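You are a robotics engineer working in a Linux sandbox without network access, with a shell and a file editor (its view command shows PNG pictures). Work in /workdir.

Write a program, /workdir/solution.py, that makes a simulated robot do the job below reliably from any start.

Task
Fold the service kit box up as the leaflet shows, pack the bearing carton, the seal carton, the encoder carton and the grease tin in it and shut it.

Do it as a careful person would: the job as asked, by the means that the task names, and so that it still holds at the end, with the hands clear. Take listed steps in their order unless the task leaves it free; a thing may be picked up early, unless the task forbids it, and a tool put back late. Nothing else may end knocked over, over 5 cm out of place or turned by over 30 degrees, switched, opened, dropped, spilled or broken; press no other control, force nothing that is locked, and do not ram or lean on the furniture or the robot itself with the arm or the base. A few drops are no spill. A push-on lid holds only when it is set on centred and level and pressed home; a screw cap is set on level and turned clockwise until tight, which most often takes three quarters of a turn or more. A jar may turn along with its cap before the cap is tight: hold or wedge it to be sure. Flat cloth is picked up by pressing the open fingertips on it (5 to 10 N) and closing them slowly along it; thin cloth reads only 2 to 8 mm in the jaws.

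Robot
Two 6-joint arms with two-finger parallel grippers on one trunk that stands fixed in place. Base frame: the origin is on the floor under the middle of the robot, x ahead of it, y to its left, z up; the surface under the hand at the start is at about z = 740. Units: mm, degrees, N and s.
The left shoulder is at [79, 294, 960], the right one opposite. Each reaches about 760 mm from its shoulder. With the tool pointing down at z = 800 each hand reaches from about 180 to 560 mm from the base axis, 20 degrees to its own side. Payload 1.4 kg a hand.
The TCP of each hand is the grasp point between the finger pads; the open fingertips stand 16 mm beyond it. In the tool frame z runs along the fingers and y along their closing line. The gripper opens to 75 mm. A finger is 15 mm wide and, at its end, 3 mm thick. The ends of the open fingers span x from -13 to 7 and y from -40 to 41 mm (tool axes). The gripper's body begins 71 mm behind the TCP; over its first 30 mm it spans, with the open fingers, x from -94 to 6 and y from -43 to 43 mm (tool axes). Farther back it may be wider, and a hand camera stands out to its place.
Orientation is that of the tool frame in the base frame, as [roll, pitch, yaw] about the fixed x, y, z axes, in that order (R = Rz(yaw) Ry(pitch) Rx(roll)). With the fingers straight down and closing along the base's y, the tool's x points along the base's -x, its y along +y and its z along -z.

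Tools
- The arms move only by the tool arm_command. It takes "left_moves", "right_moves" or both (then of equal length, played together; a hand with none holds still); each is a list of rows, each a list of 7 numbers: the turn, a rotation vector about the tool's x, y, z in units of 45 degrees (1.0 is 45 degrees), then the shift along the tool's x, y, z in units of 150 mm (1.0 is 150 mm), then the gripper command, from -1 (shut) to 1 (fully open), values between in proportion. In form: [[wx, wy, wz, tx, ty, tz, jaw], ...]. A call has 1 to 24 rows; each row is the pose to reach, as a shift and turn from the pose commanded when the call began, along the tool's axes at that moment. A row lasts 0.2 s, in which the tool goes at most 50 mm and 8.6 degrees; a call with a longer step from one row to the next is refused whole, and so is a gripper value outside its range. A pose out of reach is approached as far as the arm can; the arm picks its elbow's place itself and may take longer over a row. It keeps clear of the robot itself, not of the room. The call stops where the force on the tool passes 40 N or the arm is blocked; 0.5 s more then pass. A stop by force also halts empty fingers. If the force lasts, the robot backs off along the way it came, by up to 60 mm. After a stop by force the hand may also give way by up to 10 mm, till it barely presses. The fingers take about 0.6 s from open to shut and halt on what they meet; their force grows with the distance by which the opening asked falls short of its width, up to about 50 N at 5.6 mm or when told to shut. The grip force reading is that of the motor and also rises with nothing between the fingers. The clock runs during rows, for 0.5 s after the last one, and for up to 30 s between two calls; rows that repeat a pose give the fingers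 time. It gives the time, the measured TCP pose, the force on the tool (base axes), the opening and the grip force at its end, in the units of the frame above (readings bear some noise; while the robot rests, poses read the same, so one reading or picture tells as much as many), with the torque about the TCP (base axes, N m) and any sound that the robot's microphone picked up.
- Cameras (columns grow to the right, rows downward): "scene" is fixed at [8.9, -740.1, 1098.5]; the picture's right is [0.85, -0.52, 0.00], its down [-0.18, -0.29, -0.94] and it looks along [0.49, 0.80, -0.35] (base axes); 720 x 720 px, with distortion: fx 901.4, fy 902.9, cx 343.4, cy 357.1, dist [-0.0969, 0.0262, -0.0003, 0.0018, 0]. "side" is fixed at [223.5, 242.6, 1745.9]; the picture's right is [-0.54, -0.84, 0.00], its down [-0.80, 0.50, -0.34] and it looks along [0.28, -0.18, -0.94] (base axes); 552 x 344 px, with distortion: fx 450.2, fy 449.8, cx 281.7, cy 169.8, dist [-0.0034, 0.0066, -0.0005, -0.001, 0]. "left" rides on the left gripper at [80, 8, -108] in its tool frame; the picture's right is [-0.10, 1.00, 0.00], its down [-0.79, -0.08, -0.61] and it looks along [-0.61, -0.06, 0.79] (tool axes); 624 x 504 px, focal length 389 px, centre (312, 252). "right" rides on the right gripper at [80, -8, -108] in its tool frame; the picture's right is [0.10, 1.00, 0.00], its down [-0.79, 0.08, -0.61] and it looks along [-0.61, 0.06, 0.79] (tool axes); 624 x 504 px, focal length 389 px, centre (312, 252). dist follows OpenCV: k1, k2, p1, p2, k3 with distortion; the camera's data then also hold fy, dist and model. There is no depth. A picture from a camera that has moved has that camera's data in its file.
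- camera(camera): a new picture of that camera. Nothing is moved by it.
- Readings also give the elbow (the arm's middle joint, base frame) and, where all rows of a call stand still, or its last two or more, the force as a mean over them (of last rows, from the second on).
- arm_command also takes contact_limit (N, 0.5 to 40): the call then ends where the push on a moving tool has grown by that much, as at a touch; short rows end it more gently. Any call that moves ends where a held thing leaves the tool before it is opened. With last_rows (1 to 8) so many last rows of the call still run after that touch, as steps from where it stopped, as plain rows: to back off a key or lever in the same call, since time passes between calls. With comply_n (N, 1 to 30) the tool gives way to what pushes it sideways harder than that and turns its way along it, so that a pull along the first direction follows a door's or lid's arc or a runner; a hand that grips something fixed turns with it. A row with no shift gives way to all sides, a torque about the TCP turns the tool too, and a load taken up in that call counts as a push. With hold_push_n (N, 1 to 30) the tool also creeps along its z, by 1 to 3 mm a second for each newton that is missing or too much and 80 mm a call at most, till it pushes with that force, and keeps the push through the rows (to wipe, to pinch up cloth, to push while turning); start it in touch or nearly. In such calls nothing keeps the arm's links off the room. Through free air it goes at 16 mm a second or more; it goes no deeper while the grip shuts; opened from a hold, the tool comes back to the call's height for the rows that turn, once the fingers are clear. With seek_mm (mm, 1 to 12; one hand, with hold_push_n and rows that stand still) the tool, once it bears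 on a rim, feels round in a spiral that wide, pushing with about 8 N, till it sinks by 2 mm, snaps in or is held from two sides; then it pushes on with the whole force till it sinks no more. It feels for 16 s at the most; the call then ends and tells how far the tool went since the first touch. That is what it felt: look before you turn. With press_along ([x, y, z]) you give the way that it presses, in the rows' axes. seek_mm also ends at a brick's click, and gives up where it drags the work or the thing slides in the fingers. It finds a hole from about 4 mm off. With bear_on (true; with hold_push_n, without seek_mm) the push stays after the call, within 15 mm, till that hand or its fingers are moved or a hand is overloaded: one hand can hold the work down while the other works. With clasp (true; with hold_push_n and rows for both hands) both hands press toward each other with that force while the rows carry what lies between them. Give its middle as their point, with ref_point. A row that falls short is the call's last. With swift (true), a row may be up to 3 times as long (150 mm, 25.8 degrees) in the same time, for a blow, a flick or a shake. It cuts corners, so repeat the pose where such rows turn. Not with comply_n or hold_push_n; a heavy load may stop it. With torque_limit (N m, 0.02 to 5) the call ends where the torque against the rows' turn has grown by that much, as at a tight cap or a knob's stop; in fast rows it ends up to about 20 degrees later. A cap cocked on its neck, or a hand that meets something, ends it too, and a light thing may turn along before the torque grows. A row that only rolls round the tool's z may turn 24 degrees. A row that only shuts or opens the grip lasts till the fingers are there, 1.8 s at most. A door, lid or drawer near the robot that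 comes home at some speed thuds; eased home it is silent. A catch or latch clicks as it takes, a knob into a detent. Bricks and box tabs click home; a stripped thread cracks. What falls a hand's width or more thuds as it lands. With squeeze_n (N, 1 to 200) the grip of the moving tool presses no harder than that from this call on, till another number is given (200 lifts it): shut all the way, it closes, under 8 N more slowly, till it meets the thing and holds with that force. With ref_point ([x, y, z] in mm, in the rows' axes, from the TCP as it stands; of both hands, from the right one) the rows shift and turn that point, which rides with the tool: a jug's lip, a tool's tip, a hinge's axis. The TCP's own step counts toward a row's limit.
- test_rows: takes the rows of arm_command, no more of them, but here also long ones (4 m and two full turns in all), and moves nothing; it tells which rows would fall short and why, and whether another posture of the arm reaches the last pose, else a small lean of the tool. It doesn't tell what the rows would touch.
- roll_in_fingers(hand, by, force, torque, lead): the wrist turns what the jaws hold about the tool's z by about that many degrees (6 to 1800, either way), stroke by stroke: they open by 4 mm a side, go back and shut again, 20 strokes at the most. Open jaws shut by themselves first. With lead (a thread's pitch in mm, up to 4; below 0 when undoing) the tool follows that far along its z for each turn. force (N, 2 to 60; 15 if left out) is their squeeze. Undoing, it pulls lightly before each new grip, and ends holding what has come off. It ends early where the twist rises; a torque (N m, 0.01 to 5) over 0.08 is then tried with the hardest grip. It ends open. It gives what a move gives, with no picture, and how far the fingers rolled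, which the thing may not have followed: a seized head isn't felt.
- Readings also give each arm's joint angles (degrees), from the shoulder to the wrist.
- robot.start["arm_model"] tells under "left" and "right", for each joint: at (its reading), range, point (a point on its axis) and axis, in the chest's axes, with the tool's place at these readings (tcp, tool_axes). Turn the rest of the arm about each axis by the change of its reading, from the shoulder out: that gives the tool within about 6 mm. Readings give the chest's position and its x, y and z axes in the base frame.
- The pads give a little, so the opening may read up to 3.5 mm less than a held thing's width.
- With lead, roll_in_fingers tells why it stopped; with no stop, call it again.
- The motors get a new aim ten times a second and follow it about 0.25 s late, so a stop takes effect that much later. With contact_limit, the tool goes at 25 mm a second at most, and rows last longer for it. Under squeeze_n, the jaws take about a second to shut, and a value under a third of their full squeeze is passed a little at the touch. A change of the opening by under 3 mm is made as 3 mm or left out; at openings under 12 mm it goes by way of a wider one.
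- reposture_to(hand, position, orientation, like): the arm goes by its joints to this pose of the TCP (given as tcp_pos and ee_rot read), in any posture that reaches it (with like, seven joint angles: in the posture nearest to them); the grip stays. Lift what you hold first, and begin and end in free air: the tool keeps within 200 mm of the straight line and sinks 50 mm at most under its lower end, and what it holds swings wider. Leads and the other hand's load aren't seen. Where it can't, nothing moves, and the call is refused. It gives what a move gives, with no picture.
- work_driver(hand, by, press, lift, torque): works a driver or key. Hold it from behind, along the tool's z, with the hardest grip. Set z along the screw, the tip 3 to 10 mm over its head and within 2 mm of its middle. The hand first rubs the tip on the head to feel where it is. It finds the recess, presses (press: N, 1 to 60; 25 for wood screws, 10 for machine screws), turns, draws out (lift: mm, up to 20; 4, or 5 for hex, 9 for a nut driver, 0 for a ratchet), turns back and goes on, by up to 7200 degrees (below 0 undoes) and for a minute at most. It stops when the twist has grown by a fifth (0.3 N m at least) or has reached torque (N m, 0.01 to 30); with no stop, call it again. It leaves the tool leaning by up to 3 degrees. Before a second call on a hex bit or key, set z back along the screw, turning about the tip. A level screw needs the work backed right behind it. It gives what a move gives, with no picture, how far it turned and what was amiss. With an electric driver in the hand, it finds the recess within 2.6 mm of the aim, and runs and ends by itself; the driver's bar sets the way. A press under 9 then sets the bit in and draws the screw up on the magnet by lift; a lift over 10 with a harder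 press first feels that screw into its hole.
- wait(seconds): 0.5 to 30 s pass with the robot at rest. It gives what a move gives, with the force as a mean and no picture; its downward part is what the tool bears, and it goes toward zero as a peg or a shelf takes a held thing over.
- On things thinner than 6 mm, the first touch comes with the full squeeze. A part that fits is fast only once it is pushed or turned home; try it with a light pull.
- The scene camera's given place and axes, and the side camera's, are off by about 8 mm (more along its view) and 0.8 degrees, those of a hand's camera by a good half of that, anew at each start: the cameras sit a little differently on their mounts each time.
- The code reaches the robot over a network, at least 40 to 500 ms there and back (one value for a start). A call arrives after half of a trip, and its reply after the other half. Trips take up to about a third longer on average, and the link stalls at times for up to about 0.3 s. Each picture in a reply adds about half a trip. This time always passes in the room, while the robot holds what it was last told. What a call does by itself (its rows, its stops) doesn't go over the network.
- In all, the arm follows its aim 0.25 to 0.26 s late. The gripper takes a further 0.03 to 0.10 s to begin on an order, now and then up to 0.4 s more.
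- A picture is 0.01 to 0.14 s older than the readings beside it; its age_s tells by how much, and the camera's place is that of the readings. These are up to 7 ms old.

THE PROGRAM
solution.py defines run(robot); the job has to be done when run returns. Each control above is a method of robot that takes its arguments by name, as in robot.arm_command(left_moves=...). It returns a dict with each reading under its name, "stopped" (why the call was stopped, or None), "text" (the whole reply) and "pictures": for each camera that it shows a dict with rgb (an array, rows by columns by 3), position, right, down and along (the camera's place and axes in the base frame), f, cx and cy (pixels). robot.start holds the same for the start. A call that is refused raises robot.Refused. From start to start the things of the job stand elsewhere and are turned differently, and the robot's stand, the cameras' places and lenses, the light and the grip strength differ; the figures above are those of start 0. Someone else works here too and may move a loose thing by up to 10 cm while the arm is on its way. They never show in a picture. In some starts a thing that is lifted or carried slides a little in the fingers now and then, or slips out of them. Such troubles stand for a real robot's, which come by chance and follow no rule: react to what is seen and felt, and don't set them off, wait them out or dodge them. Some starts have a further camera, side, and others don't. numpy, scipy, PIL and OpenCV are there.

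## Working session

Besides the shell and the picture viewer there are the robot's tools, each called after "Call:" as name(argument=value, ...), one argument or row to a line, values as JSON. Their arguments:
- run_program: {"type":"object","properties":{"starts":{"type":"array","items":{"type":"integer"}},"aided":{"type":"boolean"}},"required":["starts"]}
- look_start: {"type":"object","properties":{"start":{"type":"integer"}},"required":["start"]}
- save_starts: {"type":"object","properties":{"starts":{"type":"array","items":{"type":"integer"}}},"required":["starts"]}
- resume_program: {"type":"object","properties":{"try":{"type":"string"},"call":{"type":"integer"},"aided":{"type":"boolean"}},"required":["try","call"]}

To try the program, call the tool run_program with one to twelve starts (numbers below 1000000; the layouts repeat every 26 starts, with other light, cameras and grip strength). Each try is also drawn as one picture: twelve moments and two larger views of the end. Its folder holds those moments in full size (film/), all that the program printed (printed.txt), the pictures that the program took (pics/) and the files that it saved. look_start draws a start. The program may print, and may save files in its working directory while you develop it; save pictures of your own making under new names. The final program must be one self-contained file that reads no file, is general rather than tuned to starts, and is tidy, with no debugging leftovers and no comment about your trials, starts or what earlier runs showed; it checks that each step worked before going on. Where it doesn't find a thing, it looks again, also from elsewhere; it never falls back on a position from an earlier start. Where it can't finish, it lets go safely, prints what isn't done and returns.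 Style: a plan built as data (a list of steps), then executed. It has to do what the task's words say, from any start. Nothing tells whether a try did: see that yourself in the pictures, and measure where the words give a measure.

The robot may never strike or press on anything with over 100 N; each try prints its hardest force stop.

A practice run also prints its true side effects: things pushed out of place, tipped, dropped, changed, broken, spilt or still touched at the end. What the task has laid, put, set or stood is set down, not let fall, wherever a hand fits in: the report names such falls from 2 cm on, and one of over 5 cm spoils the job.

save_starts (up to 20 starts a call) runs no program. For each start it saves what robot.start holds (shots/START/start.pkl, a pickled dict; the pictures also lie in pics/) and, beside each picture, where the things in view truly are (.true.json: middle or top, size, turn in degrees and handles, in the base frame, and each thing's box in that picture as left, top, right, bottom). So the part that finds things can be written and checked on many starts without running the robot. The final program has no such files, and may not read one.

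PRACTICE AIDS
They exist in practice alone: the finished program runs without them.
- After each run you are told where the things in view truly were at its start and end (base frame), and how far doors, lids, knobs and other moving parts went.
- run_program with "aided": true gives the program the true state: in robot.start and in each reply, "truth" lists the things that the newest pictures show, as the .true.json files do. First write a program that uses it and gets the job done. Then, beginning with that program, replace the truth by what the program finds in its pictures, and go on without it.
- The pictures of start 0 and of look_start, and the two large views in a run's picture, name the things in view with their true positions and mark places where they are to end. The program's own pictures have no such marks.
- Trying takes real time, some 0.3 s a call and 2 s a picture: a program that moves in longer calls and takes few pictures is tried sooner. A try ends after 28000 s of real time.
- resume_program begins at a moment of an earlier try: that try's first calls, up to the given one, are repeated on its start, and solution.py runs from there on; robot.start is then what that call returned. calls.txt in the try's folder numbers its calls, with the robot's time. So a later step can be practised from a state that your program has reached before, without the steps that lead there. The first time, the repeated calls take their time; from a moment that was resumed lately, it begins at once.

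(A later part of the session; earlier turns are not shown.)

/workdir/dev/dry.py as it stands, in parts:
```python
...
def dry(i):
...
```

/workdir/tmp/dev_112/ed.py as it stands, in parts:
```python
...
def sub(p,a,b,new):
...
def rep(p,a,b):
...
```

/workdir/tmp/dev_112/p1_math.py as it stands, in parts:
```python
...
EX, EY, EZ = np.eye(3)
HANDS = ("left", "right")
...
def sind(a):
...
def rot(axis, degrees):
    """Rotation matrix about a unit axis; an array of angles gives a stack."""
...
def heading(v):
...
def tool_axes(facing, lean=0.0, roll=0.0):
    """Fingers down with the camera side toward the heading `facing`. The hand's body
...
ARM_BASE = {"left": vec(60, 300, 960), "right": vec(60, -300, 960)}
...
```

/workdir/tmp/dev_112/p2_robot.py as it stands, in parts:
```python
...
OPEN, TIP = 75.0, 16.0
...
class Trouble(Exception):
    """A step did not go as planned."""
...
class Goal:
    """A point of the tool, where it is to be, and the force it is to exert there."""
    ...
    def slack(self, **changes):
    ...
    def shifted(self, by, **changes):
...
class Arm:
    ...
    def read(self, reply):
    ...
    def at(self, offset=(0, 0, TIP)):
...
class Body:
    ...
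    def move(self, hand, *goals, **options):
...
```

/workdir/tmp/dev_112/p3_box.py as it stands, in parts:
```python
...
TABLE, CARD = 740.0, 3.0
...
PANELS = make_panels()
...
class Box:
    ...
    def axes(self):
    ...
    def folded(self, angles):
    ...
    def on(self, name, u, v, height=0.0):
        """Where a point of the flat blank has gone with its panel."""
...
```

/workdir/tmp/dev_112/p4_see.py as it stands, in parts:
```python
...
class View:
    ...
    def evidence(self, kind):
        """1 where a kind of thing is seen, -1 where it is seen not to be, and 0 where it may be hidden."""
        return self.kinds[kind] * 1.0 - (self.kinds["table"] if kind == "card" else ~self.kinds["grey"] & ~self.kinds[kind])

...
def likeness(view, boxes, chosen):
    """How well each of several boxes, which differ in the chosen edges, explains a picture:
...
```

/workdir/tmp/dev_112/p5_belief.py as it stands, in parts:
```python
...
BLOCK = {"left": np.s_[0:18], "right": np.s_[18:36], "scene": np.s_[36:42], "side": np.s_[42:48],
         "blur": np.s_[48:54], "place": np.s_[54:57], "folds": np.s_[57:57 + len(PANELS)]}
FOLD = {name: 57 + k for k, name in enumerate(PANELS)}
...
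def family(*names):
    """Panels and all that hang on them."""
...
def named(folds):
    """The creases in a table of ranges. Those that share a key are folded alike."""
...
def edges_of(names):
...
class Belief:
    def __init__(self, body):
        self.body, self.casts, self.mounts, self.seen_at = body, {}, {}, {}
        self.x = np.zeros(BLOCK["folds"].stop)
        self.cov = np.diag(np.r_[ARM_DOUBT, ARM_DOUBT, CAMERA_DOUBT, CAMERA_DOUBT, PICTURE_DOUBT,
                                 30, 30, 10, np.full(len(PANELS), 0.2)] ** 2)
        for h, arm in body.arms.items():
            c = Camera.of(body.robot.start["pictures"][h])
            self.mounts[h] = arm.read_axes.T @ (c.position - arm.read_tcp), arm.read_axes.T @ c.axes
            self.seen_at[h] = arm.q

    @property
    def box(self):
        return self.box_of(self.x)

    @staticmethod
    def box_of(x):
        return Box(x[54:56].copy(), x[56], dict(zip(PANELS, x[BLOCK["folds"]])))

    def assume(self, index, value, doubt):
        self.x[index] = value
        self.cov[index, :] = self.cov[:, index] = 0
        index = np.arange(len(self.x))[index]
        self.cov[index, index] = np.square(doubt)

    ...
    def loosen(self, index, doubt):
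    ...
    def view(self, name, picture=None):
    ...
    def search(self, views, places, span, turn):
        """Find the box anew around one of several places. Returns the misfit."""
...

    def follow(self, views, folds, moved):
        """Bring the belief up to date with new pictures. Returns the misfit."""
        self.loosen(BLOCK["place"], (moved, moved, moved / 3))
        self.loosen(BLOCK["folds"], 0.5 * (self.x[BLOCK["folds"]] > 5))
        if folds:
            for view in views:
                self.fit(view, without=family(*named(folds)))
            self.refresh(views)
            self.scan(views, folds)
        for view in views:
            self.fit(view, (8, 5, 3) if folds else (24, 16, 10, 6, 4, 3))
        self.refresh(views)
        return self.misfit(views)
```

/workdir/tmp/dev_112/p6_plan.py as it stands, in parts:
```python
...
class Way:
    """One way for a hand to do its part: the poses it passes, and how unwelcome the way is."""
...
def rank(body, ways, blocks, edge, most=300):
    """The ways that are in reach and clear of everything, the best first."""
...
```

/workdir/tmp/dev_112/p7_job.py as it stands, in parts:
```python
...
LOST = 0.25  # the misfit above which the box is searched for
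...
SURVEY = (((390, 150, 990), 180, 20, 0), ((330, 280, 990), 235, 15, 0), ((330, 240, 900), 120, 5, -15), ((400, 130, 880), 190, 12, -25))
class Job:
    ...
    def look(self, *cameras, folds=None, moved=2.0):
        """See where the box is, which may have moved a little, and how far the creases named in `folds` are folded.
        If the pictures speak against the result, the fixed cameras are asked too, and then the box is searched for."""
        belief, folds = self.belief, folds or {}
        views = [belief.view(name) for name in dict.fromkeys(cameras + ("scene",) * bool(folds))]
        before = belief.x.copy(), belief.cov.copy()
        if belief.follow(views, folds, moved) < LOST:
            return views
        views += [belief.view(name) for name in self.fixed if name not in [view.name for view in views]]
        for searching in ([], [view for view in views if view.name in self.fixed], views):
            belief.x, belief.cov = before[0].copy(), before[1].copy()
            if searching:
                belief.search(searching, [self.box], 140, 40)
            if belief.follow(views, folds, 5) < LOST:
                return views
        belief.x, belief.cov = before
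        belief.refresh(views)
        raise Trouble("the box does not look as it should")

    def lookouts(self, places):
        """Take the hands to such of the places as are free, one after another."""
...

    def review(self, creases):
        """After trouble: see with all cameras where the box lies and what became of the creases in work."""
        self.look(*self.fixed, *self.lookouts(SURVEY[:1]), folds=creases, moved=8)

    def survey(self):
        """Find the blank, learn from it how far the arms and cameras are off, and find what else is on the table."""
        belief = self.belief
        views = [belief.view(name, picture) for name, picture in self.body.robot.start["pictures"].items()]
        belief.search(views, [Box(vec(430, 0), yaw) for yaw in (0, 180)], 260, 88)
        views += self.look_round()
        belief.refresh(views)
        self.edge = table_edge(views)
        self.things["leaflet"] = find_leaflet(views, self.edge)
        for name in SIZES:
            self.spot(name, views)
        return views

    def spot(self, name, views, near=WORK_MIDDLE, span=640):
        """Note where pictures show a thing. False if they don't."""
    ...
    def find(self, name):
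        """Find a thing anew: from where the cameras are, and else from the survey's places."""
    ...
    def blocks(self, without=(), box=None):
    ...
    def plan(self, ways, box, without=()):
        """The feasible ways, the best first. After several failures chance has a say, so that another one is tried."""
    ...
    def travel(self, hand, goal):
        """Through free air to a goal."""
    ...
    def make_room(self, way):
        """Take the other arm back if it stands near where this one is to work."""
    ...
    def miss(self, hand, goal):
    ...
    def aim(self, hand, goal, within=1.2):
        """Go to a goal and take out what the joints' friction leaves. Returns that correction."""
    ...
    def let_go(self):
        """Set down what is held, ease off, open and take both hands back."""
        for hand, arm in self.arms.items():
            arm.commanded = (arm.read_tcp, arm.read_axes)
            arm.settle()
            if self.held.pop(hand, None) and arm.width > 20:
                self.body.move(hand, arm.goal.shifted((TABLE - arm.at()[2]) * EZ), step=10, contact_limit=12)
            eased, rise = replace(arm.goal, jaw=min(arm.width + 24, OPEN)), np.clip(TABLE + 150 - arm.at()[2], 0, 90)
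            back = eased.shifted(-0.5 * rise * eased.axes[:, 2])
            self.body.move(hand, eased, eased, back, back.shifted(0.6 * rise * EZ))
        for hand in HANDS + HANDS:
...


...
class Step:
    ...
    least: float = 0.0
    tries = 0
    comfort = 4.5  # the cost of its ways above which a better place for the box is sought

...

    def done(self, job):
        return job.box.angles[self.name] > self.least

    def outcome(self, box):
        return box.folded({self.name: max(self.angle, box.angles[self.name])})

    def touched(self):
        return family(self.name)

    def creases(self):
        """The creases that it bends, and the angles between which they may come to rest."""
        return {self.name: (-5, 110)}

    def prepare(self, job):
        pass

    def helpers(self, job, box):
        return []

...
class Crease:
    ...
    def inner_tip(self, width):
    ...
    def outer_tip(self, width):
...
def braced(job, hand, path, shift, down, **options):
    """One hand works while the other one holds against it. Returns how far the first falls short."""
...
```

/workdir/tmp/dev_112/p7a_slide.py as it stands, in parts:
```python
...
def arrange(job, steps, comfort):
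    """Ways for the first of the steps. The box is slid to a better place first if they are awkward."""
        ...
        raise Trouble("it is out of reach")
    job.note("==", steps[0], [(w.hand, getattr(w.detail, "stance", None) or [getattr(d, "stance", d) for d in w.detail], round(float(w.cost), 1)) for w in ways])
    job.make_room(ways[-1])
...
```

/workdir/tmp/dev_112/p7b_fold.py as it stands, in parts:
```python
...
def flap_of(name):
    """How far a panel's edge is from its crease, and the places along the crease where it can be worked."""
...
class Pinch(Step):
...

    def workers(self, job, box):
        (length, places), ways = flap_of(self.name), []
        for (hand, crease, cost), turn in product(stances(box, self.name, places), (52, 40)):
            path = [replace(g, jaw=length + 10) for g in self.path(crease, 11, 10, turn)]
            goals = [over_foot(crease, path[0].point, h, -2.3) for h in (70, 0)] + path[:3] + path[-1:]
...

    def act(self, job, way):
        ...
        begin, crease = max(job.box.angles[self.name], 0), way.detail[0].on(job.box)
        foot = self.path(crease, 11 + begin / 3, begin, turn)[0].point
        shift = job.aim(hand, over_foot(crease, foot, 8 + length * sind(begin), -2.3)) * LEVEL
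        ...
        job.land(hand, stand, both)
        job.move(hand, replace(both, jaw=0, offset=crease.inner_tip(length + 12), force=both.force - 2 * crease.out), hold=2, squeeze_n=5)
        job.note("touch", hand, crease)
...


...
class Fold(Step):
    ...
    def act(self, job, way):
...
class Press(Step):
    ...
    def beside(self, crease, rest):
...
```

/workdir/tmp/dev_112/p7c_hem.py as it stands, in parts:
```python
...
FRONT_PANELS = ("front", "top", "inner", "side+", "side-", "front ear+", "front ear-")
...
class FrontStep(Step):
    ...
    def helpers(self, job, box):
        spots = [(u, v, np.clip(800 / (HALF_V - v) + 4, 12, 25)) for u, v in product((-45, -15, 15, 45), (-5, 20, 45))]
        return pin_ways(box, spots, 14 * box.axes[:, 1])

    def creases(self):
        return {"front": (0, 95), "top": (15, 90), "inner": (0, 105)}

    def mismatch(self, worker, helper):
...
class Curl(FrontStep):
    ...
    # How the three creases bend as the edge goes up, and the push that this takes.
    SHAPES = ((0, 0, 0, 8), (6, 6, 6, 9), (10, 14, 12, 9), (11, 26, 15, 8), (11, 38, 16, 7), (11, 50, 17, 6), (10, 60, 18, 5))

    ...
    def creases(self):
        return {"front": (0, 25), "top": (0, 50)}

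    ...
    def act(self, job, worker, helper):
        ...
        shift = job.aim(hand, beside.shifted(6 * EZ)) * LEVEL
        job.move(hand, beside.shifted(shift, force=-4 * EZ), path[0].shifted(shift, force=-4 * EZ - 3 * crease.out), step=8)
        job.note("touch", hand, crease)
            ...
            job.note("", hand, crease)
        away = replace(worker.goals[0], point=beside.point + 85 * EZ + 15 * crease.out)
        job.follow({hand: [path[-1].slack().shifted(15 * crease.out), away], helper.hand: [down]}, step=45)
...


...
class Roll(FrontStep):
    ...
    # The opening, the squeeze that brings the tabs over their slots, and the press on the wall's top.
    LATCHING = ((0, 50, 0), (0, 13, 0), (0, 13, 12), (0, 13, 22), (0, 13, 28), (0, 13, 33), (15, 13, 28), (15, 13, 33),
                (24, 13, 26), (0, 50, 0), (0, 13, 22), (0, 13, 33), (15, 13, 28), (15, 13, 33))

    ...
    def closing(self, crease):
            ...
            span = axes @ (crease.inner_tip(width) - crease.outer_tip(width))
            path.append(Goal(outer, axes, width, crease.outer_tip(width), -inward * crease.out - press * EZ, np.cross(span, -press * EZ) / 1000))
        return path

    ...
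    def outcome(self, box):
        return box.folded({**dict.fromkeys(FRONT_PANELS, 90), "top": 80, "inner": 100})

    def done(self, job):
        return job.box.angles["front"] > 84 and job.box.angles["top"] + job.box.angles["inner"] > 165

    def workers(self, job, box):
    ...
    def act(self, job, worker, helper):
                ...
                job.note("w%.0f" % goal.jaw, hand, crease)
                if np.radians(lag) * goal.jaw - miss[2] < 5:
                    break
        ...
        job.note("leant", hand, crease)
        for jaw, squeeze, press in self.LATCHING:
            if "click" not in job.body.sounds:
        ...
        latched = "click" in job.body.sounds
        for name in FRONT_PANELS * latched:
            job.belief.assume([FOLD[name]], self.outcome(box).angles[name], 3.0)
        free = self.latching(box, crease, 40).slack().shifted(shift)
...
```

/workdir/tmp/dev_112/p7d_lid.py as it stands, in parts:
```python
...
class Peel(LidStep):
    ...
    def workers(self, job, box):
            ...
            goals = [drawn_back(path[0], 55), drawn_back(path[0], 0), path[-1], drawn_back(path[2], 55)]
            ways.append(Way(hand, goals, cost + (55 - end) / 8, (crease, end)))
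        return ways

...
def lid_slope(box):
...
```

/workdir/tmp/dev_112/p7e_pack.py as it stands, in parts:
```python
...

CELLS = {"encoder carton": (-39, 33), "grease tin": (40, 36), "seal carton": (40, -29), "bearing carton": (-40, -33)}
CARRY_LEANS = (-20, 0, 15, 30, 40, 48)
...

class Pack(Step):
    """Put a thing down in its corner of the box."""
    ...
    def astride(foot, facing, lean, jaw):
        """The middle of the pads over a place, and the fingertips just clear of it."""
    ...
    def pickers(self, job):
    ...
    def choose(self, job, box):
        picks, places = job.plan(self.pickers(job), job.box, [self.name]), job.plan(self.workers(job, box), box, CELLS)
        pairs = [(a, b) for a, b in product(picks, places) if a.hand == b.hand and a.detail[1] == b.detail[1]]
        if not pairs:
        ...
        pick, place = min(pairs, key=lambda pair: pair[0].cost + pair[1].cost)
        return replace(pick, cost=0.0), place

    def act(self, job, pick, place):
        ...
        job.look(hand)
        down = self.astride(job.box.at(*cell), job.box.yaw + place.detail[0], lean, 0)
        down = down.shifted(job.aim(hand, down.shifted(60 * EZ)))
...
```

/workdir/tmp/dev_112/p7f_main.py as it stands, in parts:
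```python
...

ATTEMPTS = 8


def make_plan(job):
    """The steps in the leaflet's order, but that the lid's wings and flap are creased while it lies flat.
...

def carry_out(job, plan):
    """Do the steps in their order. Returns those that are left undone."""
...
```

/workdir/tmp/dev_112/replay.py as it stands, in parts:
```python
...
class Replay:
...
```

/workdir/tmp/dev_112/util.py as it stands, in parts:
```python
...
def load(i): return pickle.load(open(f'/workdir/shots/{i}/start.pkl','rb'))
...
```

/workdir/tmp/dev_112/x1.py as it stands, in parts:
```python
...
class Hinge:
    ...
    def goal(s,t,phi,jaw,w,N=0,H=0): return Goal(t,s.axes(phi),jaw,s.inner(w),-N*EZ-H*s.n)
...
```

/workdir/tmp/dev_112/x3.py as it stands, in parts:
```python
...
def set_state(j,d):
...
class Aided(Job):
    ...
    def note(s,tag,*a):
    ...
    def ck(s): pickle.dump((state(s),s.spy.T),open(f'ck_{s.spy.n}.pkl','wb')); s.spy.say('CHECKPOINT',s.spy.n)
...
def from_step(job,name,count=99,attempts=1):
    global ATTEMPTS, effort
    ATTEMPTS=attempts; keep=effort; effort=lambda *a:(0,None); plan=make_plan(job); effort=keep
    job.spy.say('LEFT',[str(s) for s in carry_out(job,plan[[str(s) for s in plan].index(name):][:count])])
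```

```bash
cd /workdir/dev; python3 - <<'EOF'
from ed import *
rep('p4','''        return self.kinds[kind] * 1.0 - (self.kinds["table"] if kind == "card" else ~self.kinds["grey"] & ~self.kinds[kind])''','''        return self.kinds[kind] * 1.0 - self.kinds["table"]''')
rep('p5_','''        self.body, self.casts, self.mounts, self.seen_at = body, {}, {}, {}''','''        self.body, self.casts, self.mounts, self.seen_at, self.fast = body, {}, {}, {}, ()''')
rep('p5_','''        self.loosen(BLOCK["folds"], 0.5 * (self.x[BLOCK["folds"]] > 5))''','''        self.loosen(BLOCK["folds"], 0.3 * (self.x[BLOCK["folds"]] > 5) * ~np.isin(list(PANELS), self.fast))''')
rep('p5_','''    def follow(self, views, folds, moved):''','''    def recheck(self, views, names):
        """See whether any of the creases has been unfolded."""
        for name in names:
            angles = self.box.angles[name] - np.r_[0, np.arange(30, self.box.angles[name] + 12, 10)]
            scores = sum(likeness(view, [self.box.folded({name: a}) for a in angles], edges_of(family(name))) for view in views)
            if scores.max() > scores[0] + 40:
                self.assume([FOLD[name]], angles[scores.argmax()], 6.0)

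    def follow(self, views, folds, moved):''')
sub('p7_','''        for searching in ([], [view''','''        belief.x, belief.cov = before
''','''        for searching, span, turn in (([], 0, 0), ([v for v in views if v.name in self.fixed], 140, 40), (views, 400, 80)):
            belief.x, belief.cov = before[0].copy(), before[1].copy()
            if searching:
                belief.search(searching, [self.box], span, turn)
            if belief.follow(views, folds, 5) < LOST:
                return views
''')
sub('p7_','''    def review(self''','''    def survey(self''','''    def review(self, creases):
        """After trouble: see with all cameras where the box lies and what became of its creases."""
        views = self.look(*self.fixed, *self.lookouts(SURVEY[:1]), folds=creases, moved=8)
        self.belief.recheck(views, [name for name in PANELS if name not in (*named(creases), *self.belief.fast)])

''')
rep('p7_','jaw=min(arm.width + 24, OPEN)','jaw=min(arm.width + 40, OPEN)')
rep('p7_','''    tries = 0
''','''    tries = setbacks = 0
''')
rep('p7_','''    def done(self, job):
        return job.box.angles[self.name] > self.least
''','''    def progress(self, job):
        return job.box.angles[self.name]

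    def done(self, job):
        return self.progress(job) > self.least

    def spoilt(self, job):
        """Whether its work has come undone again."""
        return self.progress(job) < min(self.least - 8, 55)
''')
rep('p7a','''[getattr(d, "stance", d) for d in w.detail]''','''[getattr(d, "stance", d) for d in w.detail or ()]''')
# pinch
rep('p7b','''            path = [replace(g, jaw=length + 10) for g in self.path(crease, 11, 10, turn)]''','''            path = [replace(g, jaw=length + 10) for g in self.path(crease, self.foothold(0), 10, turn)]''')
rep('p7b','''self.path(crease, 11 + begin / 3, begin, turn)''','''self.path(crease, self.foothold(begin), begin, turn)''')
rep('p7b','''    def workers(self, job, box):
        (length, places), ways''','''    def foothold(self, begin):
        """How far inside the crease the inner finger comes down."""
        return max(11 + begin / 3, 60 - flap_of(self.name)[0])

    def workers(self, job, box):
        (length, places), ways''')
rep('p7b','''offset=crease.inner_tip(length + 12)''','''offset=crease.inner_tip(length + self.foothold(0) + 1)''')
# hem
rep('p7c','12, 25)) for u, v','12, 21)) for u, v')
rep('p7c','''        return {"front": (0, 95), "top": (15, 90), "inner": (0, 105)}
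''','''        return {"front": (10, 92), ("top", "inner"): (15, 92)}

    def spoilt(self, job):
        return False
''')
sub('p7c','''    SHAPES = (''','''    def touched(self):
        return family("front")''','''    SHAPES = ((0, 0, 0, 8), (6, 6, 6, 10), (10, 14, 12, 11), (11, 26, 15, 11), (11, 38, 16, 9), (11, 50, 17, 7), (10, 60, 18, 5))

    def path(self, box, crease):
        """The push aims at the front wall's crease, so that the three panels buckle and don't rise as one."""
        path, rest = [], max(box.angles["top"] + box.angles["inner"], 0)
        for wall, top, inner, push in self.SHAPES:
            shape = box.folded({"front": wall + max(box.angles["front"], 0), "top": top + rest * (1 - top / 90), "inner": inner})
            edge = shape.on("inner", crease.stance[0], self.EDGE_V, -CARD / 2)
            force = push * (crease.point - edge) / np.linalg.norm(crease.point - edge) + 2 * EZ * (0 < top < 10)
            point = edge - np.clip(self.edge_height(box), 0, 22) * EZ
            path.append(Goal(point, crease.axes(0.4 * top - 10), self.JAW, crease.outer_tip(self.JAW), force))
        return [path[0].slack().shifted(11 * crease.out)] + path

    def edge_height(self, box):
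        return box.on("inner", 0, self.EDGE_V, -CARD / 2)[2] - TABLE

    def progress(self, job):
        return self.edge_height(job.box)

    def done(self, job):
        return super().done(job) and job.box.angles["top"] + job.box.angles["inner"] > 20 - 4 * self.tries

''')
sub('p7c','''        job.move(hand, beside.shifted(shift, force=-4 * EZ), path[0]''','''        away = replace''','''        job.move(hand, beside.shifted(shift, force=-4 * EZ), step=8)
        braced(job, hand, [replace(path[0], force=path[0].force - 3 * EZ)], shift, down, step=10, hold=2)
        job.note("touch", hand, crease)
        for part in (path, path[-1:]):
            shift = shift + 0.8 * np.clip(braced(job, hand, part, shift, down, step=20), -12, 12)
            job.note("", hand, crease)
''')
rep('p7c','''        return {"front": (0, 25), "top": (0, 50)}''','''        return {"front": (0, 25), "top": (0, 55)}''')
sub('p7c','''    LATCHING = (''','''    @staticmethod
    def raising''','''    LATCHING = ((0, 50, 0), (0, 13, 0), (0, 13, 12), (0, 13, 22), (0, 13, 33), (15, 13, 30), (24, 13, 26))

''')
rep('p7c','in self.LATCHING:','in 4 * self.LATCHING:')
rep('p7c','''-inward * crease.out - press * EZ, np.cross(span, -press * EZ) / 1000))''','''force, np.cross(span, -press * EZ) / 1000))''')
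rep('p7c','''            path.append(Goal(outer, axes''','''            force = -max(inward, 7 * bool(self.tries)) * crease.out - press * EZ
            path.append(Goal(outer, axes''')
rep('p7c','''                if np.radians(lag) * goal.jaw - miss[2] < 5:''','''                if np.radians(lag) * goal.jaw - miss[2] < 5 and miss @ crease.out > -5:''')
rep('p7c','''        for name in FRONT_PANELS * latched:
            job.belief.assume([FOLD[name]], self.outcome(box).angles[name], 3.0)''','''        job.belief.fast = FRONT_PANELS * latched
        for name in job.belief.fast:
            job.belief.assume([FOLD[name]], self.outcome(box).angles[name], 0.5)''')
rep('p7c','''        return box.folded({**dict.fromkeys(FRONT_PANELS, 90), "top": 80, "inner": 100})

    def done(self, job):
        return job.box.angles["front"] > 84 and job.box.angles["top"] + job.box.angles["inner"] > 165
''','''        return box.folded({**dict.fromkeys(FRONT_PANELS, 89.5), "top": 81, "inner": 98})

    def progress(self, job):
        return 0.0

    def done(self, job):
        return job.box.angles["front"] > 84 and job.box.angles["top"] + job.box.angles["inner"] > 165
''')
# lid
rep('p7d','''    def touched(self):
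        return family("back")

    def creases(self):
        return {"back": (0, 45), "lid": (0, 25)}
''','''    def touched(self):
        return family("back")

    def creases(self):
        return {"back": (0, 45), "lid": (0, 15)}

    def progress(self, job):
        return lid_slope(job.box)

    def done(self, job):
        return self.progress(job) > self.least - self.tries
''')
rep('p7d','''    def done(self, job):
        return lid_slope(job.box) > self.least

''','')
rep('p7d','cost + (55 - end) / 8,','cost + (55 - end) / 8 * (1 + self.tries),')
# pack
rep('p7e','''CELLS = {"encoder carton": (-39, 33), "grease tin": (40, 36), "seal carton": (40, -29), "bearing carton": (-40, -33)}''','''CELLS = {"bearing carton": (-40, -33), "seal carton": (40, -29), "encoder carton": (-39, 33), "grease tin": (42, 36)}''')
rep('p7e','''class Pack(Step):''','''def rake(job, name):
    """Draw a thing nearer that the jaws cannot get round: the shut fingers lie over its far edge."""
    thing, ways = job.things[name], []
    for hand, lean, spin in product(HANDS, (40, 46, 52, 57, 62), (0, -45, 45, -90, 90)):
        toward = heading(ARM_BASE[hand] - thing.centre)
        inward = rot(EZ, toward) @ EX
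        behind = Goal(thing.centre - (thing.half[0] + 12) * inward, tool_axes(toward, lean) @ rot(EZ, spin), 0)
        drawn = behind.shifted(140 * inward, force=-3 * EZ)
        ways.append(Way(hand, [behind.shifted(35 * EZ), behind, drawn, drawn.slack().shifted(60 * EZ)], lean / 10 - 4))
    way = job.plan(ways, job.box, [name])[0]
    job.make_room(way)
    job.travel(way.hand, way.goals[0])
    shift, (_, behind, drawn, lifted) = job.aim(way.hand, way.goals[0]), way.goals
    job.move(way.hand, behind.shifted(shift, force=drawn.force), drawn.shifted(shift), step=10)
    job.move(way.hand, lifted)
    job.rest(way.hand)


class Pack(Step):''')
rep('p7e','''    def prepare(self, job):
        job.find(self.name)
''','''    def progress(self, job):
        return 0.0

    def spoilt(self, job):
        return not self.done(job)

    def prepare(self, job):
        job.find(self.name)
        if not rank(job.body, self.pickers(job), job.blocks([self.name]), job.edge):
            rake(job, self.name)
            job.find(self.name)
''')
sub('p7e','''        pairs = [(a, b)''','''        return replace(pick''','''        tilt = lambda a, b: abs(a.detail[1] - b.detail[1])
        pairs = [(a, b) for a, b in product(picks, places) if a.hand == b.hand and tilt(a, b) <= 20]
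        if not pairs:
            raise Trouble("it cannot be both taken and set down")
        pick, place = min(pairs, key=lambda pair: pair[0].cost + pair[1].cost + tilt(*pair) / 8)
''')
rep('p7e','''        down = self.astride(job.box.at(*cell), job.box.yaw + place.detail[0], lean, 0)''','''        facing, leaning = place.detail
        down = self.astride(job.box.at(*cell, 25 * sind(abs(lean - leaning))), job.box.yaw + facing, leaning, 0)''')
sub('p7f','ATTEMPTS = 8','def make_plan','''ATTEMPTS = 12  # at one step
SETBACKS = 6  # attempts in a row that gain nothing


''')
sub('p7f','def carry_out','','''def attempt(job, steps):
    """Try the first of the steps once."""
    step, before = steps[0], steps[0].progress(job)
    job.whim = 0.8 * max(step.setbacks - 1, 0)
    try:
        step.prepare(job)
        step.act(job, *arrange(job, steps, step.comfort + 3 * bool(step.tries) * (step.setbacks != 3)))
    finally:
        step.tries += 1
        step.setbacks = step.setbacks + 1 if step.progress(job) < before + 3 else 0


def carry_out(job, plan):
    """Do the steps in their order, and go back to one whose work has come undone. Returns those that are left undone."""
    k, troubles = 0, 0
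    while k < len(plan) and troubles <= SETBACKS:
        step = plan[k]
        try:
            if troubles:
                job.review(step.creases())
                k = next((j for j in range(k) if plan[j].spoilt(job)), k)
            if plan[k].done(job):
                k, troubles = k + 1, 0
                job.ck()
            elif plan[k].tries < ATTEMPTS and plan[k].setbacks < SETBACKS:
                attempt(job, plan[k:])
                troubles = 0
            else:
                break
        except Trouble as trouble:
            print(f"{step}: {trouble}")
            job.note("TROUBLE", step, trouble)
            job.let_go()
            troubles += 1
    return plan[k:]
''')
rep('x3','''    ATTEMPTS=attempts;''','''    ATTEMPTS=attempts; job.belief.__dict__.setdefault('fast',());''')
EOF
cat ed.py; grep -n "^EX\|^EY\|EZ =" p1_math.py; cd ..; cat > tmp/t8.py <<'E'
exec(open('/workdir/dev/dry.py').read())
job=dry(14)
def stop(h,g): print(h,g.point,g.axes[:,2],g.axes[:,0]); raise Trouble('ok')
job.travel=stop; job.make_room=lambda w:print(w.cost)
try: rake(job,'seal carton')
except Trouble as e: print(e)
for run,n,name,cell in (('113_start0',858,'encoder carton',(-39,33)),('113_start22',917,'bearing carton',(-40,-33)),('113_start22',859,'seal carton',None)):
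    R=Replay(run); d,cams,kw,T,n1=pickle.load(open(f'{R.dir}/look_{n}.pkl','rb')); j=R.job(); set_state(j,d); R.n=n
    vs=[j.belief.view(c) for c in cams]; j.belief.follow(vs,{},2); v=vs[0]
    near=j.box.at(*cell) if cell else j.things[name].centre
    print(name,j.spot(name,vs,near,90),j.things[name].centre,T[name]['centre'],heading(j.things[name].axes[:,0]),T[name]['yaw'])
E
python3 tmp/t8.py
```

```text
import glob
def path(p): return (glob.glob(f'/workdir/dev/{p}_*.py')+glob.glob(f'/workdir/dev/{p}.py'))[0]
def sub(p,a,b,new):
    p=path(p); s=open(p).read(); i=s.index(a); j=s.index(b,i) if b else len(s); open(p,'w').write(s[:i]+new+s[j:])
def rep(p,a,b):
    p=path(p); s=open(p).read(); assert a in s,a; open(p,'w').write(s.replace(a,b))
12:EX, EY, EZ = np.eye(3)Traceback (most recent call last):
  File "<stdin>", line 3, in <module>
  File "/workdir/dev/ed.py", line 6, in rep
    p=path(p); s=open(p).read(); assert a in s,a; open(p,'w').write(s.replace(a,b))
  File "/workdir/dev/ed.py", line 2, in path
    def path(p): return (glob.glob(f'/workdir/dev/{p}_*.py')+glob.glob(f'/workdir/dev/{p}.py'))[0]
                        ~~~~~~~~~~~~~~~~~~~~~~~~~~~~~~~~~~~~~~~~~~~~~~~~~~~~~~~~~~~~~~~~~~~~~~~^^^
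IndexError: list index out of range
Traceback (most recent call last):
  File "/workdir/tmp/t8.py", line 5, in <module>
    try: rake(job,'seal carton')
         ^^^^
NameError: name 'rake' is not defined. Did you mean: 'range'?
```

```bash
d=$(ls -td /tmp/bash_jobs.$UID/*/ | sed -n 2p); ls -la $d; cd /workdir/dev; sed -i 's/^def path(p): return/def path(p): p=p.rstrip("_"); return/' ed.py
```

```text
total 172
drwxr-xr-x  11 agent agent   4096 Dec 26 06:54 .
drwxr-xr-x  22 root  root    4096 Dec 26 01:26 ..
drwx------   3 agent agent   4096 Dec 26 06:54 .config
drwxr-xr-x   2 agent agent   4096 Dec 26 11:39 dev
drwxr-xr-x   2 agent agent   4096 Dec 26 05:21 old
drwxr-xr-x   2 agent agent   4096 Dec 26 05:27 old2
drwxr-xr-x   2 agent agent   4096 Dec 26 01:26 pics
drwxr-xr-x 141 agent agent   4096 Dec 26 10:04 runs
drwxr-xr-x  28 agent agent   4096 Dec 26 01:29 shots
-rw-r--r--   1 agent agent 120746 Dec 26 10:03 solution.py
drwxr-xr-x   3 agent agent   4096 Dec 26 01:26 start0
drwxr-xr-x   8 agent agent  12288 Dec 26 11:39 tmp
```

```bash
cd /workdir/dev; cat > ../tmp/e1.py <<'EOF'
from ed import *
rep('p5','''        self.body, self.casts, self.mounts, self.seen_at = body, {}, {}, {}''','''        self.body, self.casts, self.mounts, self.seen_at, self.fast = body, {}, {}, {}, ()''')
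rep('p5','''        self.loosen(BLOCK["folds"], 0.5 * (self.x[BLOCK["folds"]] > 5))''','''        self.loosen(BLOCK["folds"], 0.3 * (self.x[BLOCK["folds"]] > 5) * ~np.isin(list(PANELS), self.fast))''')
rep('p5','''    def follow(self, views, folds, moved):''','''    def recheck(self, views, names):
        """See whether any of the creases has been unfolded."""
        for name in names:
            angles = self.box.angles[name] - np.r_[0, np.arange(30, self.box.angles[name] + 12, 10)]
            scores = sum(likeness(view, [self.box.folded({name: a}) for a in angles], edges_of(family(name))) for view in views)
            if scores.max() > scores[0] + 40:
                self.assume([FOLD[name]], angles[scores.argmax()], 6.0)

    def follow(self, views, folds, moved):''')
sub('p7','''        for searching in ([], [view''','''        belief.x, belief.cov = before
''','''        for searching, span, turn in (([], 0, 0), ([v for v in views if v.name in self.fixed], 140, 40), (views, 400, 80)):
            belief.x, belief.cov = before[0].copy(), before[1].copy()
            if searching:
                belief.search(searching, [self.box], span, turn)
            if belief.follow(views, folds, 5) < LOST:
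                return views
''')
sub('p7','''    def review(self''','''    def survey(self''','''    def review(self, creases):
        """After trouble: see with all cameras where the box lies and what became of its creases."""
        views = self.look(*self.fixed, *self.lookouts(SURVEY[:1]), folds=creases, moved=8)
        self.belief.recheck(views, [name for name in PANELS if name not in (*named(creases), *self.belief.fast)])

''')
rep('p7','jaw=min(arm.width + 24, OPEN)','jaw=min(arm.width + 40, OPEN)')
rep('p7','''    tries = 0
''','''    tries = setbacks = 0
''')
rep('p7','''    def done(self, job):
        return job.box.angles[self.name] > self.least
''','''    def progress(self, job):
        return job.box.angles[self.name]

    def done(self, job):
        return self.progress(job) > self.least

    def spoilt(self, job):
        """Whether its work has come undone again."""
        return self.progress(job) < min(self.least - 8, 55)
''')
rep('p7a','''[getattr(d, "stance", d) for d in w.detail]''','''[getattr(d, "stance", d) for d in w.detail or ()]''')
rep('p7b','''self.path(crease, 11, 10, turn)]''','''self.path(crease, self.foothold(0), 10, turn)]''')
rep('p7b','''self.path(crease, 11 + begin / 3, begin, turn)''','''self.path(crease, self.foothold(begin), begin, turn)''')
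rep('p7b','''    def workers(self, job, box):
        (length, places), ways''','''    def foothold(self, begin):
        """How far inside the crease the inner finger comes down."""
        return max(11 + begin / 3, 60 - flap_of(self.name)[0])

    def workers(self, job, box):
        (length, places), ways''')
rep('p7b','''offset=crease.inner_tip(length + 12)''','''offset=crease.inner_tip(length + self.foothold(0) + 1)''')
rep('p7c','12, 25)) for u, v','12, 21)) for u, v')
rep('p7c','''        return {"front": (0, 95), "top": (15, 90), "inner": (0, 105)}
''','''        return {"front": (10, 92), ("top", "inner"): (15, 92)}

    def spoilt(self, job):
        return False
''')
sub('p7c','''    SHAPES = (''','''    def touched(self):
        return family("front")''','''    SHAPES = ((0, 0, 0, 8), (6, 6, 6, 10), (10, 14, 12, 11), (11, 26, 15, 11), (11, 38, 16, 9), (11, 50, 17, 7), (10, 60, 18, 5))

    def path(self, box, crease):
        """The push aims at the front wall's crease, so that the three panels buckle and don't rise as one."""
        path, rest = [], max(box.angles["top"] + box.angles["inner"], 0)
        for wall, top, inner, push in self.SHAPES:
            shape = box.folded({"front": wall + max(box.angles["front"], 0), "top": top + rest * (1 - top / 90), "inner": inner})
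            edge = shape.on("inner", crease.stance[0], self.EDGE_V, -CARD / 2)
            force = push * (crease.point - edge) / np.linalg.norm(crease.point - edge) + 2 * EZ * (0 < top < 10)
            point = edge - np.clip(self.edge_height(box), 0, 22) * EZ
            path.append(Goal(point, crease.axes(0.4 * top - 10), self.JAW, crease.outer_tip(self.JAW), force))
        return [path[0].slack().shifted(11 * crease.out)] + path

    def edge_height(self, box):
        return box.on("inner", 0, self.EDGE_V, -CARD / 2)[2] - TABLE

    def progress(self, job):
        return self.edge_height(job.box)

    def done(self, job):
        return super().done(job) and job.box.angles["top"] + job.box.angles["inner"] > 20 - 4 * self.tries

''')
sub('p7c','''        job.move(hand, beside.shifted(shift, force=-4 * EZ), path[0]''','''        away = replace''','''        job.move(hand, beside.shifted(shift, force=-4 * EZ), step=8)
        braced(job, hand, [replace(path[0], force=path[0].force - 3 * EZ)], shift, down, step=10, hold=2)
        job.note("touch", hand, crease)
        for part in (path, path[-1:]):
            shift = shift + 0.8 * np.clip(braced(job, hand, part, shift, down, step=20), -12, 12)
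            job.note("", hand, crease)
''')
rep('p7c','''        return {"front": (0, 25), "top": (0, 50)}''','''        return {"front": (0, 25), "top": (0, 55)}''')
sub('p7c','''    LATCHING = (''','''    @staticmethod
    def raising''','''    LATCHING = ((0, 50, 0), (0, 13, 0), (0, 13, 12), (0, 13, 22), (0, 13, 33), (15, 13, 30), (24, 13, 26))

''')
rep('p7c','in self.LATCHING:','in 4 * self.LATCHING:')
rep('p7c','''-inward * crease.out - press * EZ, np.cross(span, -press * EZ) / 1000))''','''force, np.cross(span, -press * EZ) / 1000))''')
rep('p7c','''            path.append(Goal(outer, axes''','''            force = -max(inward, 7 * bool(self.tries)) * crease.out - press * EZ
            path.append(Goal(outer, axes''')
rep('p7c','''                if np.radians(lag) * goal.jaw - miss[2] < 5:''','''                if np.radians(lag) * goal.jaw - miss[2] < 5 and miss @ crease.out > -5:''')
rep('p7c','''        for name in FRONT_PANELS * latched:
            job.belief.assume([FOLD[name]], self.outcome(box).angles[name], 3.0)''','''        job.belief.fast = FRONT_PANELS * latched
        for name in job.belief.fast:
            job.belief.assume([FOLD[name]], self.outcome(box).angles[name], 0.5)''')
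rep('p7c','''        return box.folded({**dict.fromkeys(FRONT_PANELS, 90), "top": 80, "inner": 100})
''','''        return box.folded({**dict.fromkeys(FRONT_PANELS, 89.5), "top": 81, "inner": 98})

    def progress(self, job):
        return 0.0
''')
rep('p7d','''    def done(self, job):
        return lid_slope(job.box) > self.least

''','')
rep('p7d','''        return {"back": (0, 45), "lid": (0, 25)}
''','''        return {"back": (0, 45), "lid": (0, 15)}

    def progress(self, job):
        return lid_slope(job.box)

    def done(self, job):
        return self.progress(job) > self.least - self.tries
''')
rep('p7d','cost + (55 - end) / 8,','cost + (55 - end) / 8 * (1 + self.tries),')
rep('p7e','''CELLS = {"encoder carton": (-39, 33), "grease tin": (40, 36), "seal carton": (40, -29), "bearing carton": (-40, -33)}''','''CELLS = {"bearing carton": (-40, -33), "seal carton": (40, -29), "encoder carton": (-39, 33), "grease tin": (42, 36)}''')
rep('p7e','''class Pack(Step):''','''def rake(job, name):
    """Draw a thing nearer that the jaws cannot get round: the shut fingers lie over its far edge."""
    thing, ways = job.things[name], []
    for hand, lean, spin in product(HANDS, (40, 46, 52, 57, 62), (0, -45, 45, -90, 90)):
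        toward = heading(ARM_BASE[hand] - thing.centre)
        inward = rot(EZ, toward) @ EX
        behind = Goal(thing.centre - (thing.half[0] + 12) * inward, tool_axes(toward, lean) @ rot(EZ, spin), 0)
        drawn = behind.shifted(140 * inward, force=-3 * EZ)
        ways.append(Way(hand, [behind.shifted(35 * EZ), behind, drawn, drawn.slack().shifted(60 * EZ)], lean / 10 - 4))
    way = job.plan(ways, job.box, [name])[0]
    job.make_room(way)
    job.travel(way.hand, way.goals[0])
    shift, (_, behind, drawn, lifted) = job.aim(way.hand, way.goals[0]), way.goals
    job.move(way.hand, behind.shifted(shift, force=drawn.force), drawn.shifted(shift), step=10)
    job.move(way.hand, lifted)
    job.rest(way.hand)


class Pack(Step):''')
rep('p7e','''    def prepare(self, job):
        job.find(self.name)
''','''    def progress(self, job):
        return 0.0

    def spoilt(self, job):
        return not self.done(job)

    def prepare(self, job):
        job.find(self.name)
        if not rank(job.body, self.pickers(job), job.blocks([self.name]), job.edge):
            rake(job, self.name)
            job.find(self.name)
''')
sub('p7e','''        pairs = [(a, b)''','''        return replace(pick''','''        tilt = lambda a, b: abs(a.detail[1] - b.detail[1])
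        pairs = [(a, b) for a, b in product(picks, places) if a.hand == b.hand and tilt(a, b) <= 20]
        if not pairs:
            raise Trouble("it cannot be both taken and set down")
        pick, place = min(pairs, key=lambda pair: pair[0].cost + pair[1].cost + tilt(*pair) / 8)
''')
rep('p7e','''        down = self.astride(job.box.at(*cell), job.box.yaw + place.detail[0], lean, 0)''','''        facing, leaning = place.detail
        down = self.astride(job.box.at(*cell, 25 * sind(abs(lean - leaning))), job.box.yaw + facing, leaning, 0)''')
sub('p7f','ATTEMPTS = 8','def make_plan','''ATTEMPTS = 12  # at one step
SETBACKS = 6  # attempts in a row that gain nothing


''')
sub('p7f','def carry_out','','''def attempt(job, steps):
    """Try the first of the steps once."""
    step, before = steps[0], steps[0].progress(job)
    job.whim = 0.8 * max(step.setbacks - 1, 0)
    try:
        step.prepare(job)
        step.act(job, *arrange(job, steps, step.comfort + 3 * bool(step.tries) * (step.setbacks != 3)))
    finally:
        step.tries += 1
        step.setbacks = step.setbacks + 1 if step.progress(job) < before + 3 else 0


def carry_out(job, plan):
    """Do the steps in their order, and go back to one whose work has come undone. Returns those that are left undone."""
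    k, troubles = 0, 0
    while k < len(plan) and troubles <= SETBACKS:
        step = plan[k]
        try:
            if troubles:
                job.review(step.creases())
                k = next((j for j in range(k) if plan[j].spoilt(job)), k)
            if plan[k].done(job):
                k, troubles = k + 1, 0
                job.ck()
            elif plan[k].tries < ATTEMPTS and plan[k].setbacks < SETBACKS:
                attempt(job, plan[k:])
                troubles = 0
            else:
                break
        except Trouble as trouble:
            print(f"{step}: {trouble}")
            job.note("TROUBLE", step, trouble)
            job.let_go()
            troubles += 1
    return plan[k:]
''')
EOF
PYTHONPATH=. python3 ../tmp/e1.py; cd ..; python3 tmp/t8.py
```

```text
it is out of reach
encoder carton True [440.3 -17.7 752.5] [450.0, -18.0, 752.0] -73.5 105.0
bearing carton True [ 387.3 -102.1  751.5] [397.0, -109.0, 751.0] -76.5 14.0
seal carton True [ 360.7 -393.4  748. ] [366.0, -389.0, 748.0] -88.5 -89.0
```

```bash
cd /workdir; ls; ls dev tmp | head -150; wc -l dev/p*.py dev/x3.py dev/dbg.py; cat dev/mk.sh; cat tmp/full.txt; cat tmp/b1.txt
```

```text
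dev
old
old2
pics
runs
shots
solution.py
start0
tmp
dev:
br.sh
cal1.py
cal2.py
cal3.py
coll.py
core0.py
dbg.py
dry.py
ed.py
exp0.py
fake.py
kin0.py
lg.py
mk.sh
mk0.sh
old_shape.py
p1_math.py
p1b_shape.py
p2_robot.py
p3_box.py
p4_see.py
p5_belief.py
p5b_find.py
p6_plan.py
p7_job.py
p7a_slide.py
p7b_fold.py
p7c_hem.py
p7d_lid.py
p7e_pack.py
p7f_main.py
r.sh
replay.py
sheet.py
snaps.py
t.sh
tr.sh
util.py
vis.py
x1.py
x2.py
x3.py

tmp:
022_start17.pkl
022_start43.pkl
a.png
all0.png
all1.png
b1.txt
belief_17.pkl
belief_43.pkl
bev.py
body.txt
c2.py
c3.py
c4.py
ck_102.pkl
ck_116.pkl
ck_118.pkl
ck_152.pkl
ck_159.pkl
ck_166.pkl
ck_174.pkl
ck_194.pkl
ck_206.pkl
ck_233.pkl
ck_242.pkl
ck_25.pkl
ck_259.pkl
ck_334.pkl
ck_358.pkl
ck_365.pkl
ck_366.pkl
ck_368.pkl
ck_372.pkl
ck_379.pkl
ck_38.pkl
ck_382.pkl
ck_385.pkl
ck_406.pkl
ck_421.pkl
ck_425.pkl
ck_435.pkl
ck_442.pkl
ck_460.pkl
ck_486.pkl
ck_487.pkl
ck_584.pkl
ck_590.pkl
ck_591.pkl
ck_592.pkl
ck_601.pkl
ck_604.pkl
ck_607.pkl
ck_608.pkl
ck_615.pkl
ck_616.pkl
ck_619.pkl
ck_62.pkl
ck_624.pkl
ck_627.pkl
ck_75.pkl
ck_76.pkl
ck_77.pkl
ck_89.pkl
col.png
col.py
d.py
dev_092
dev_093
dev_096
dev_098
dev_112
e.py
e1.py
f1.py
f17
full.txt
lay.png
lay.py
leaf19.png
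leaf21.png
log.pkl
map.py
o.png
o0
o1
ov.png
ov.py
p4_old.py
p5_old.py
prof.py
rect.png
rooms.pkl
rooms0.pkl
rooms1.pkl
s.png
s1.png
s2.png
sheet.png
snap_1.pkl
snap_10.pkl
snap_101.pkl
snap_107.pkl
snap_109.pkl
snap_115.pkl
snap_117.pkl
snap_119.pkl
   137 dev/p1_math.py
    43 dev/p1b_shape.py
   179 dev/p2_robot.py
   134 dev/p3_box.py
   205 dev/p4_see.py
   215 dev/p5_belief.py
    46 dev/p5b_find.py
   160 dev/p6_plan.py
   378 dev/p7_job.py
   124 dev/p7a_slide.py
   226 dev/p7b_fold.py
   237 dev/p7c_hem.py
   178 dev/p7d_lid.py
   124 dev/p7e_pack.py
    61 dev/p7f_main.py
    59 dev/x3.py
    33 dev/dbg.py
  2539 total
cd /workdir; (cat dev/p1_math.py dev/p1b_shape.py dev/p2_robot.py dev/p3_box.py dev/p4_see.py dev/p5_belief.py dev/p5b_find.py dev/p6_plan.py dev/p7*.py dev/dbg.py dev/x3.py; echo; echo "def work(job):"; sed 's/^/    /'; cat <<G
def run(robot):
    spy=Spy(robot); job=Aided(spy)
    try: work(job)
    except Trouble as e: spy.say('TROUBLE',e)
    finally: spy.dump()
G
) > solution.py
job.survey()
job.spy.say('LEFT',[str(s) for s in carry_out(job,make_plan(job))])
job.back('110_start17',330)
from_step(job,'curl top',3,3)
```

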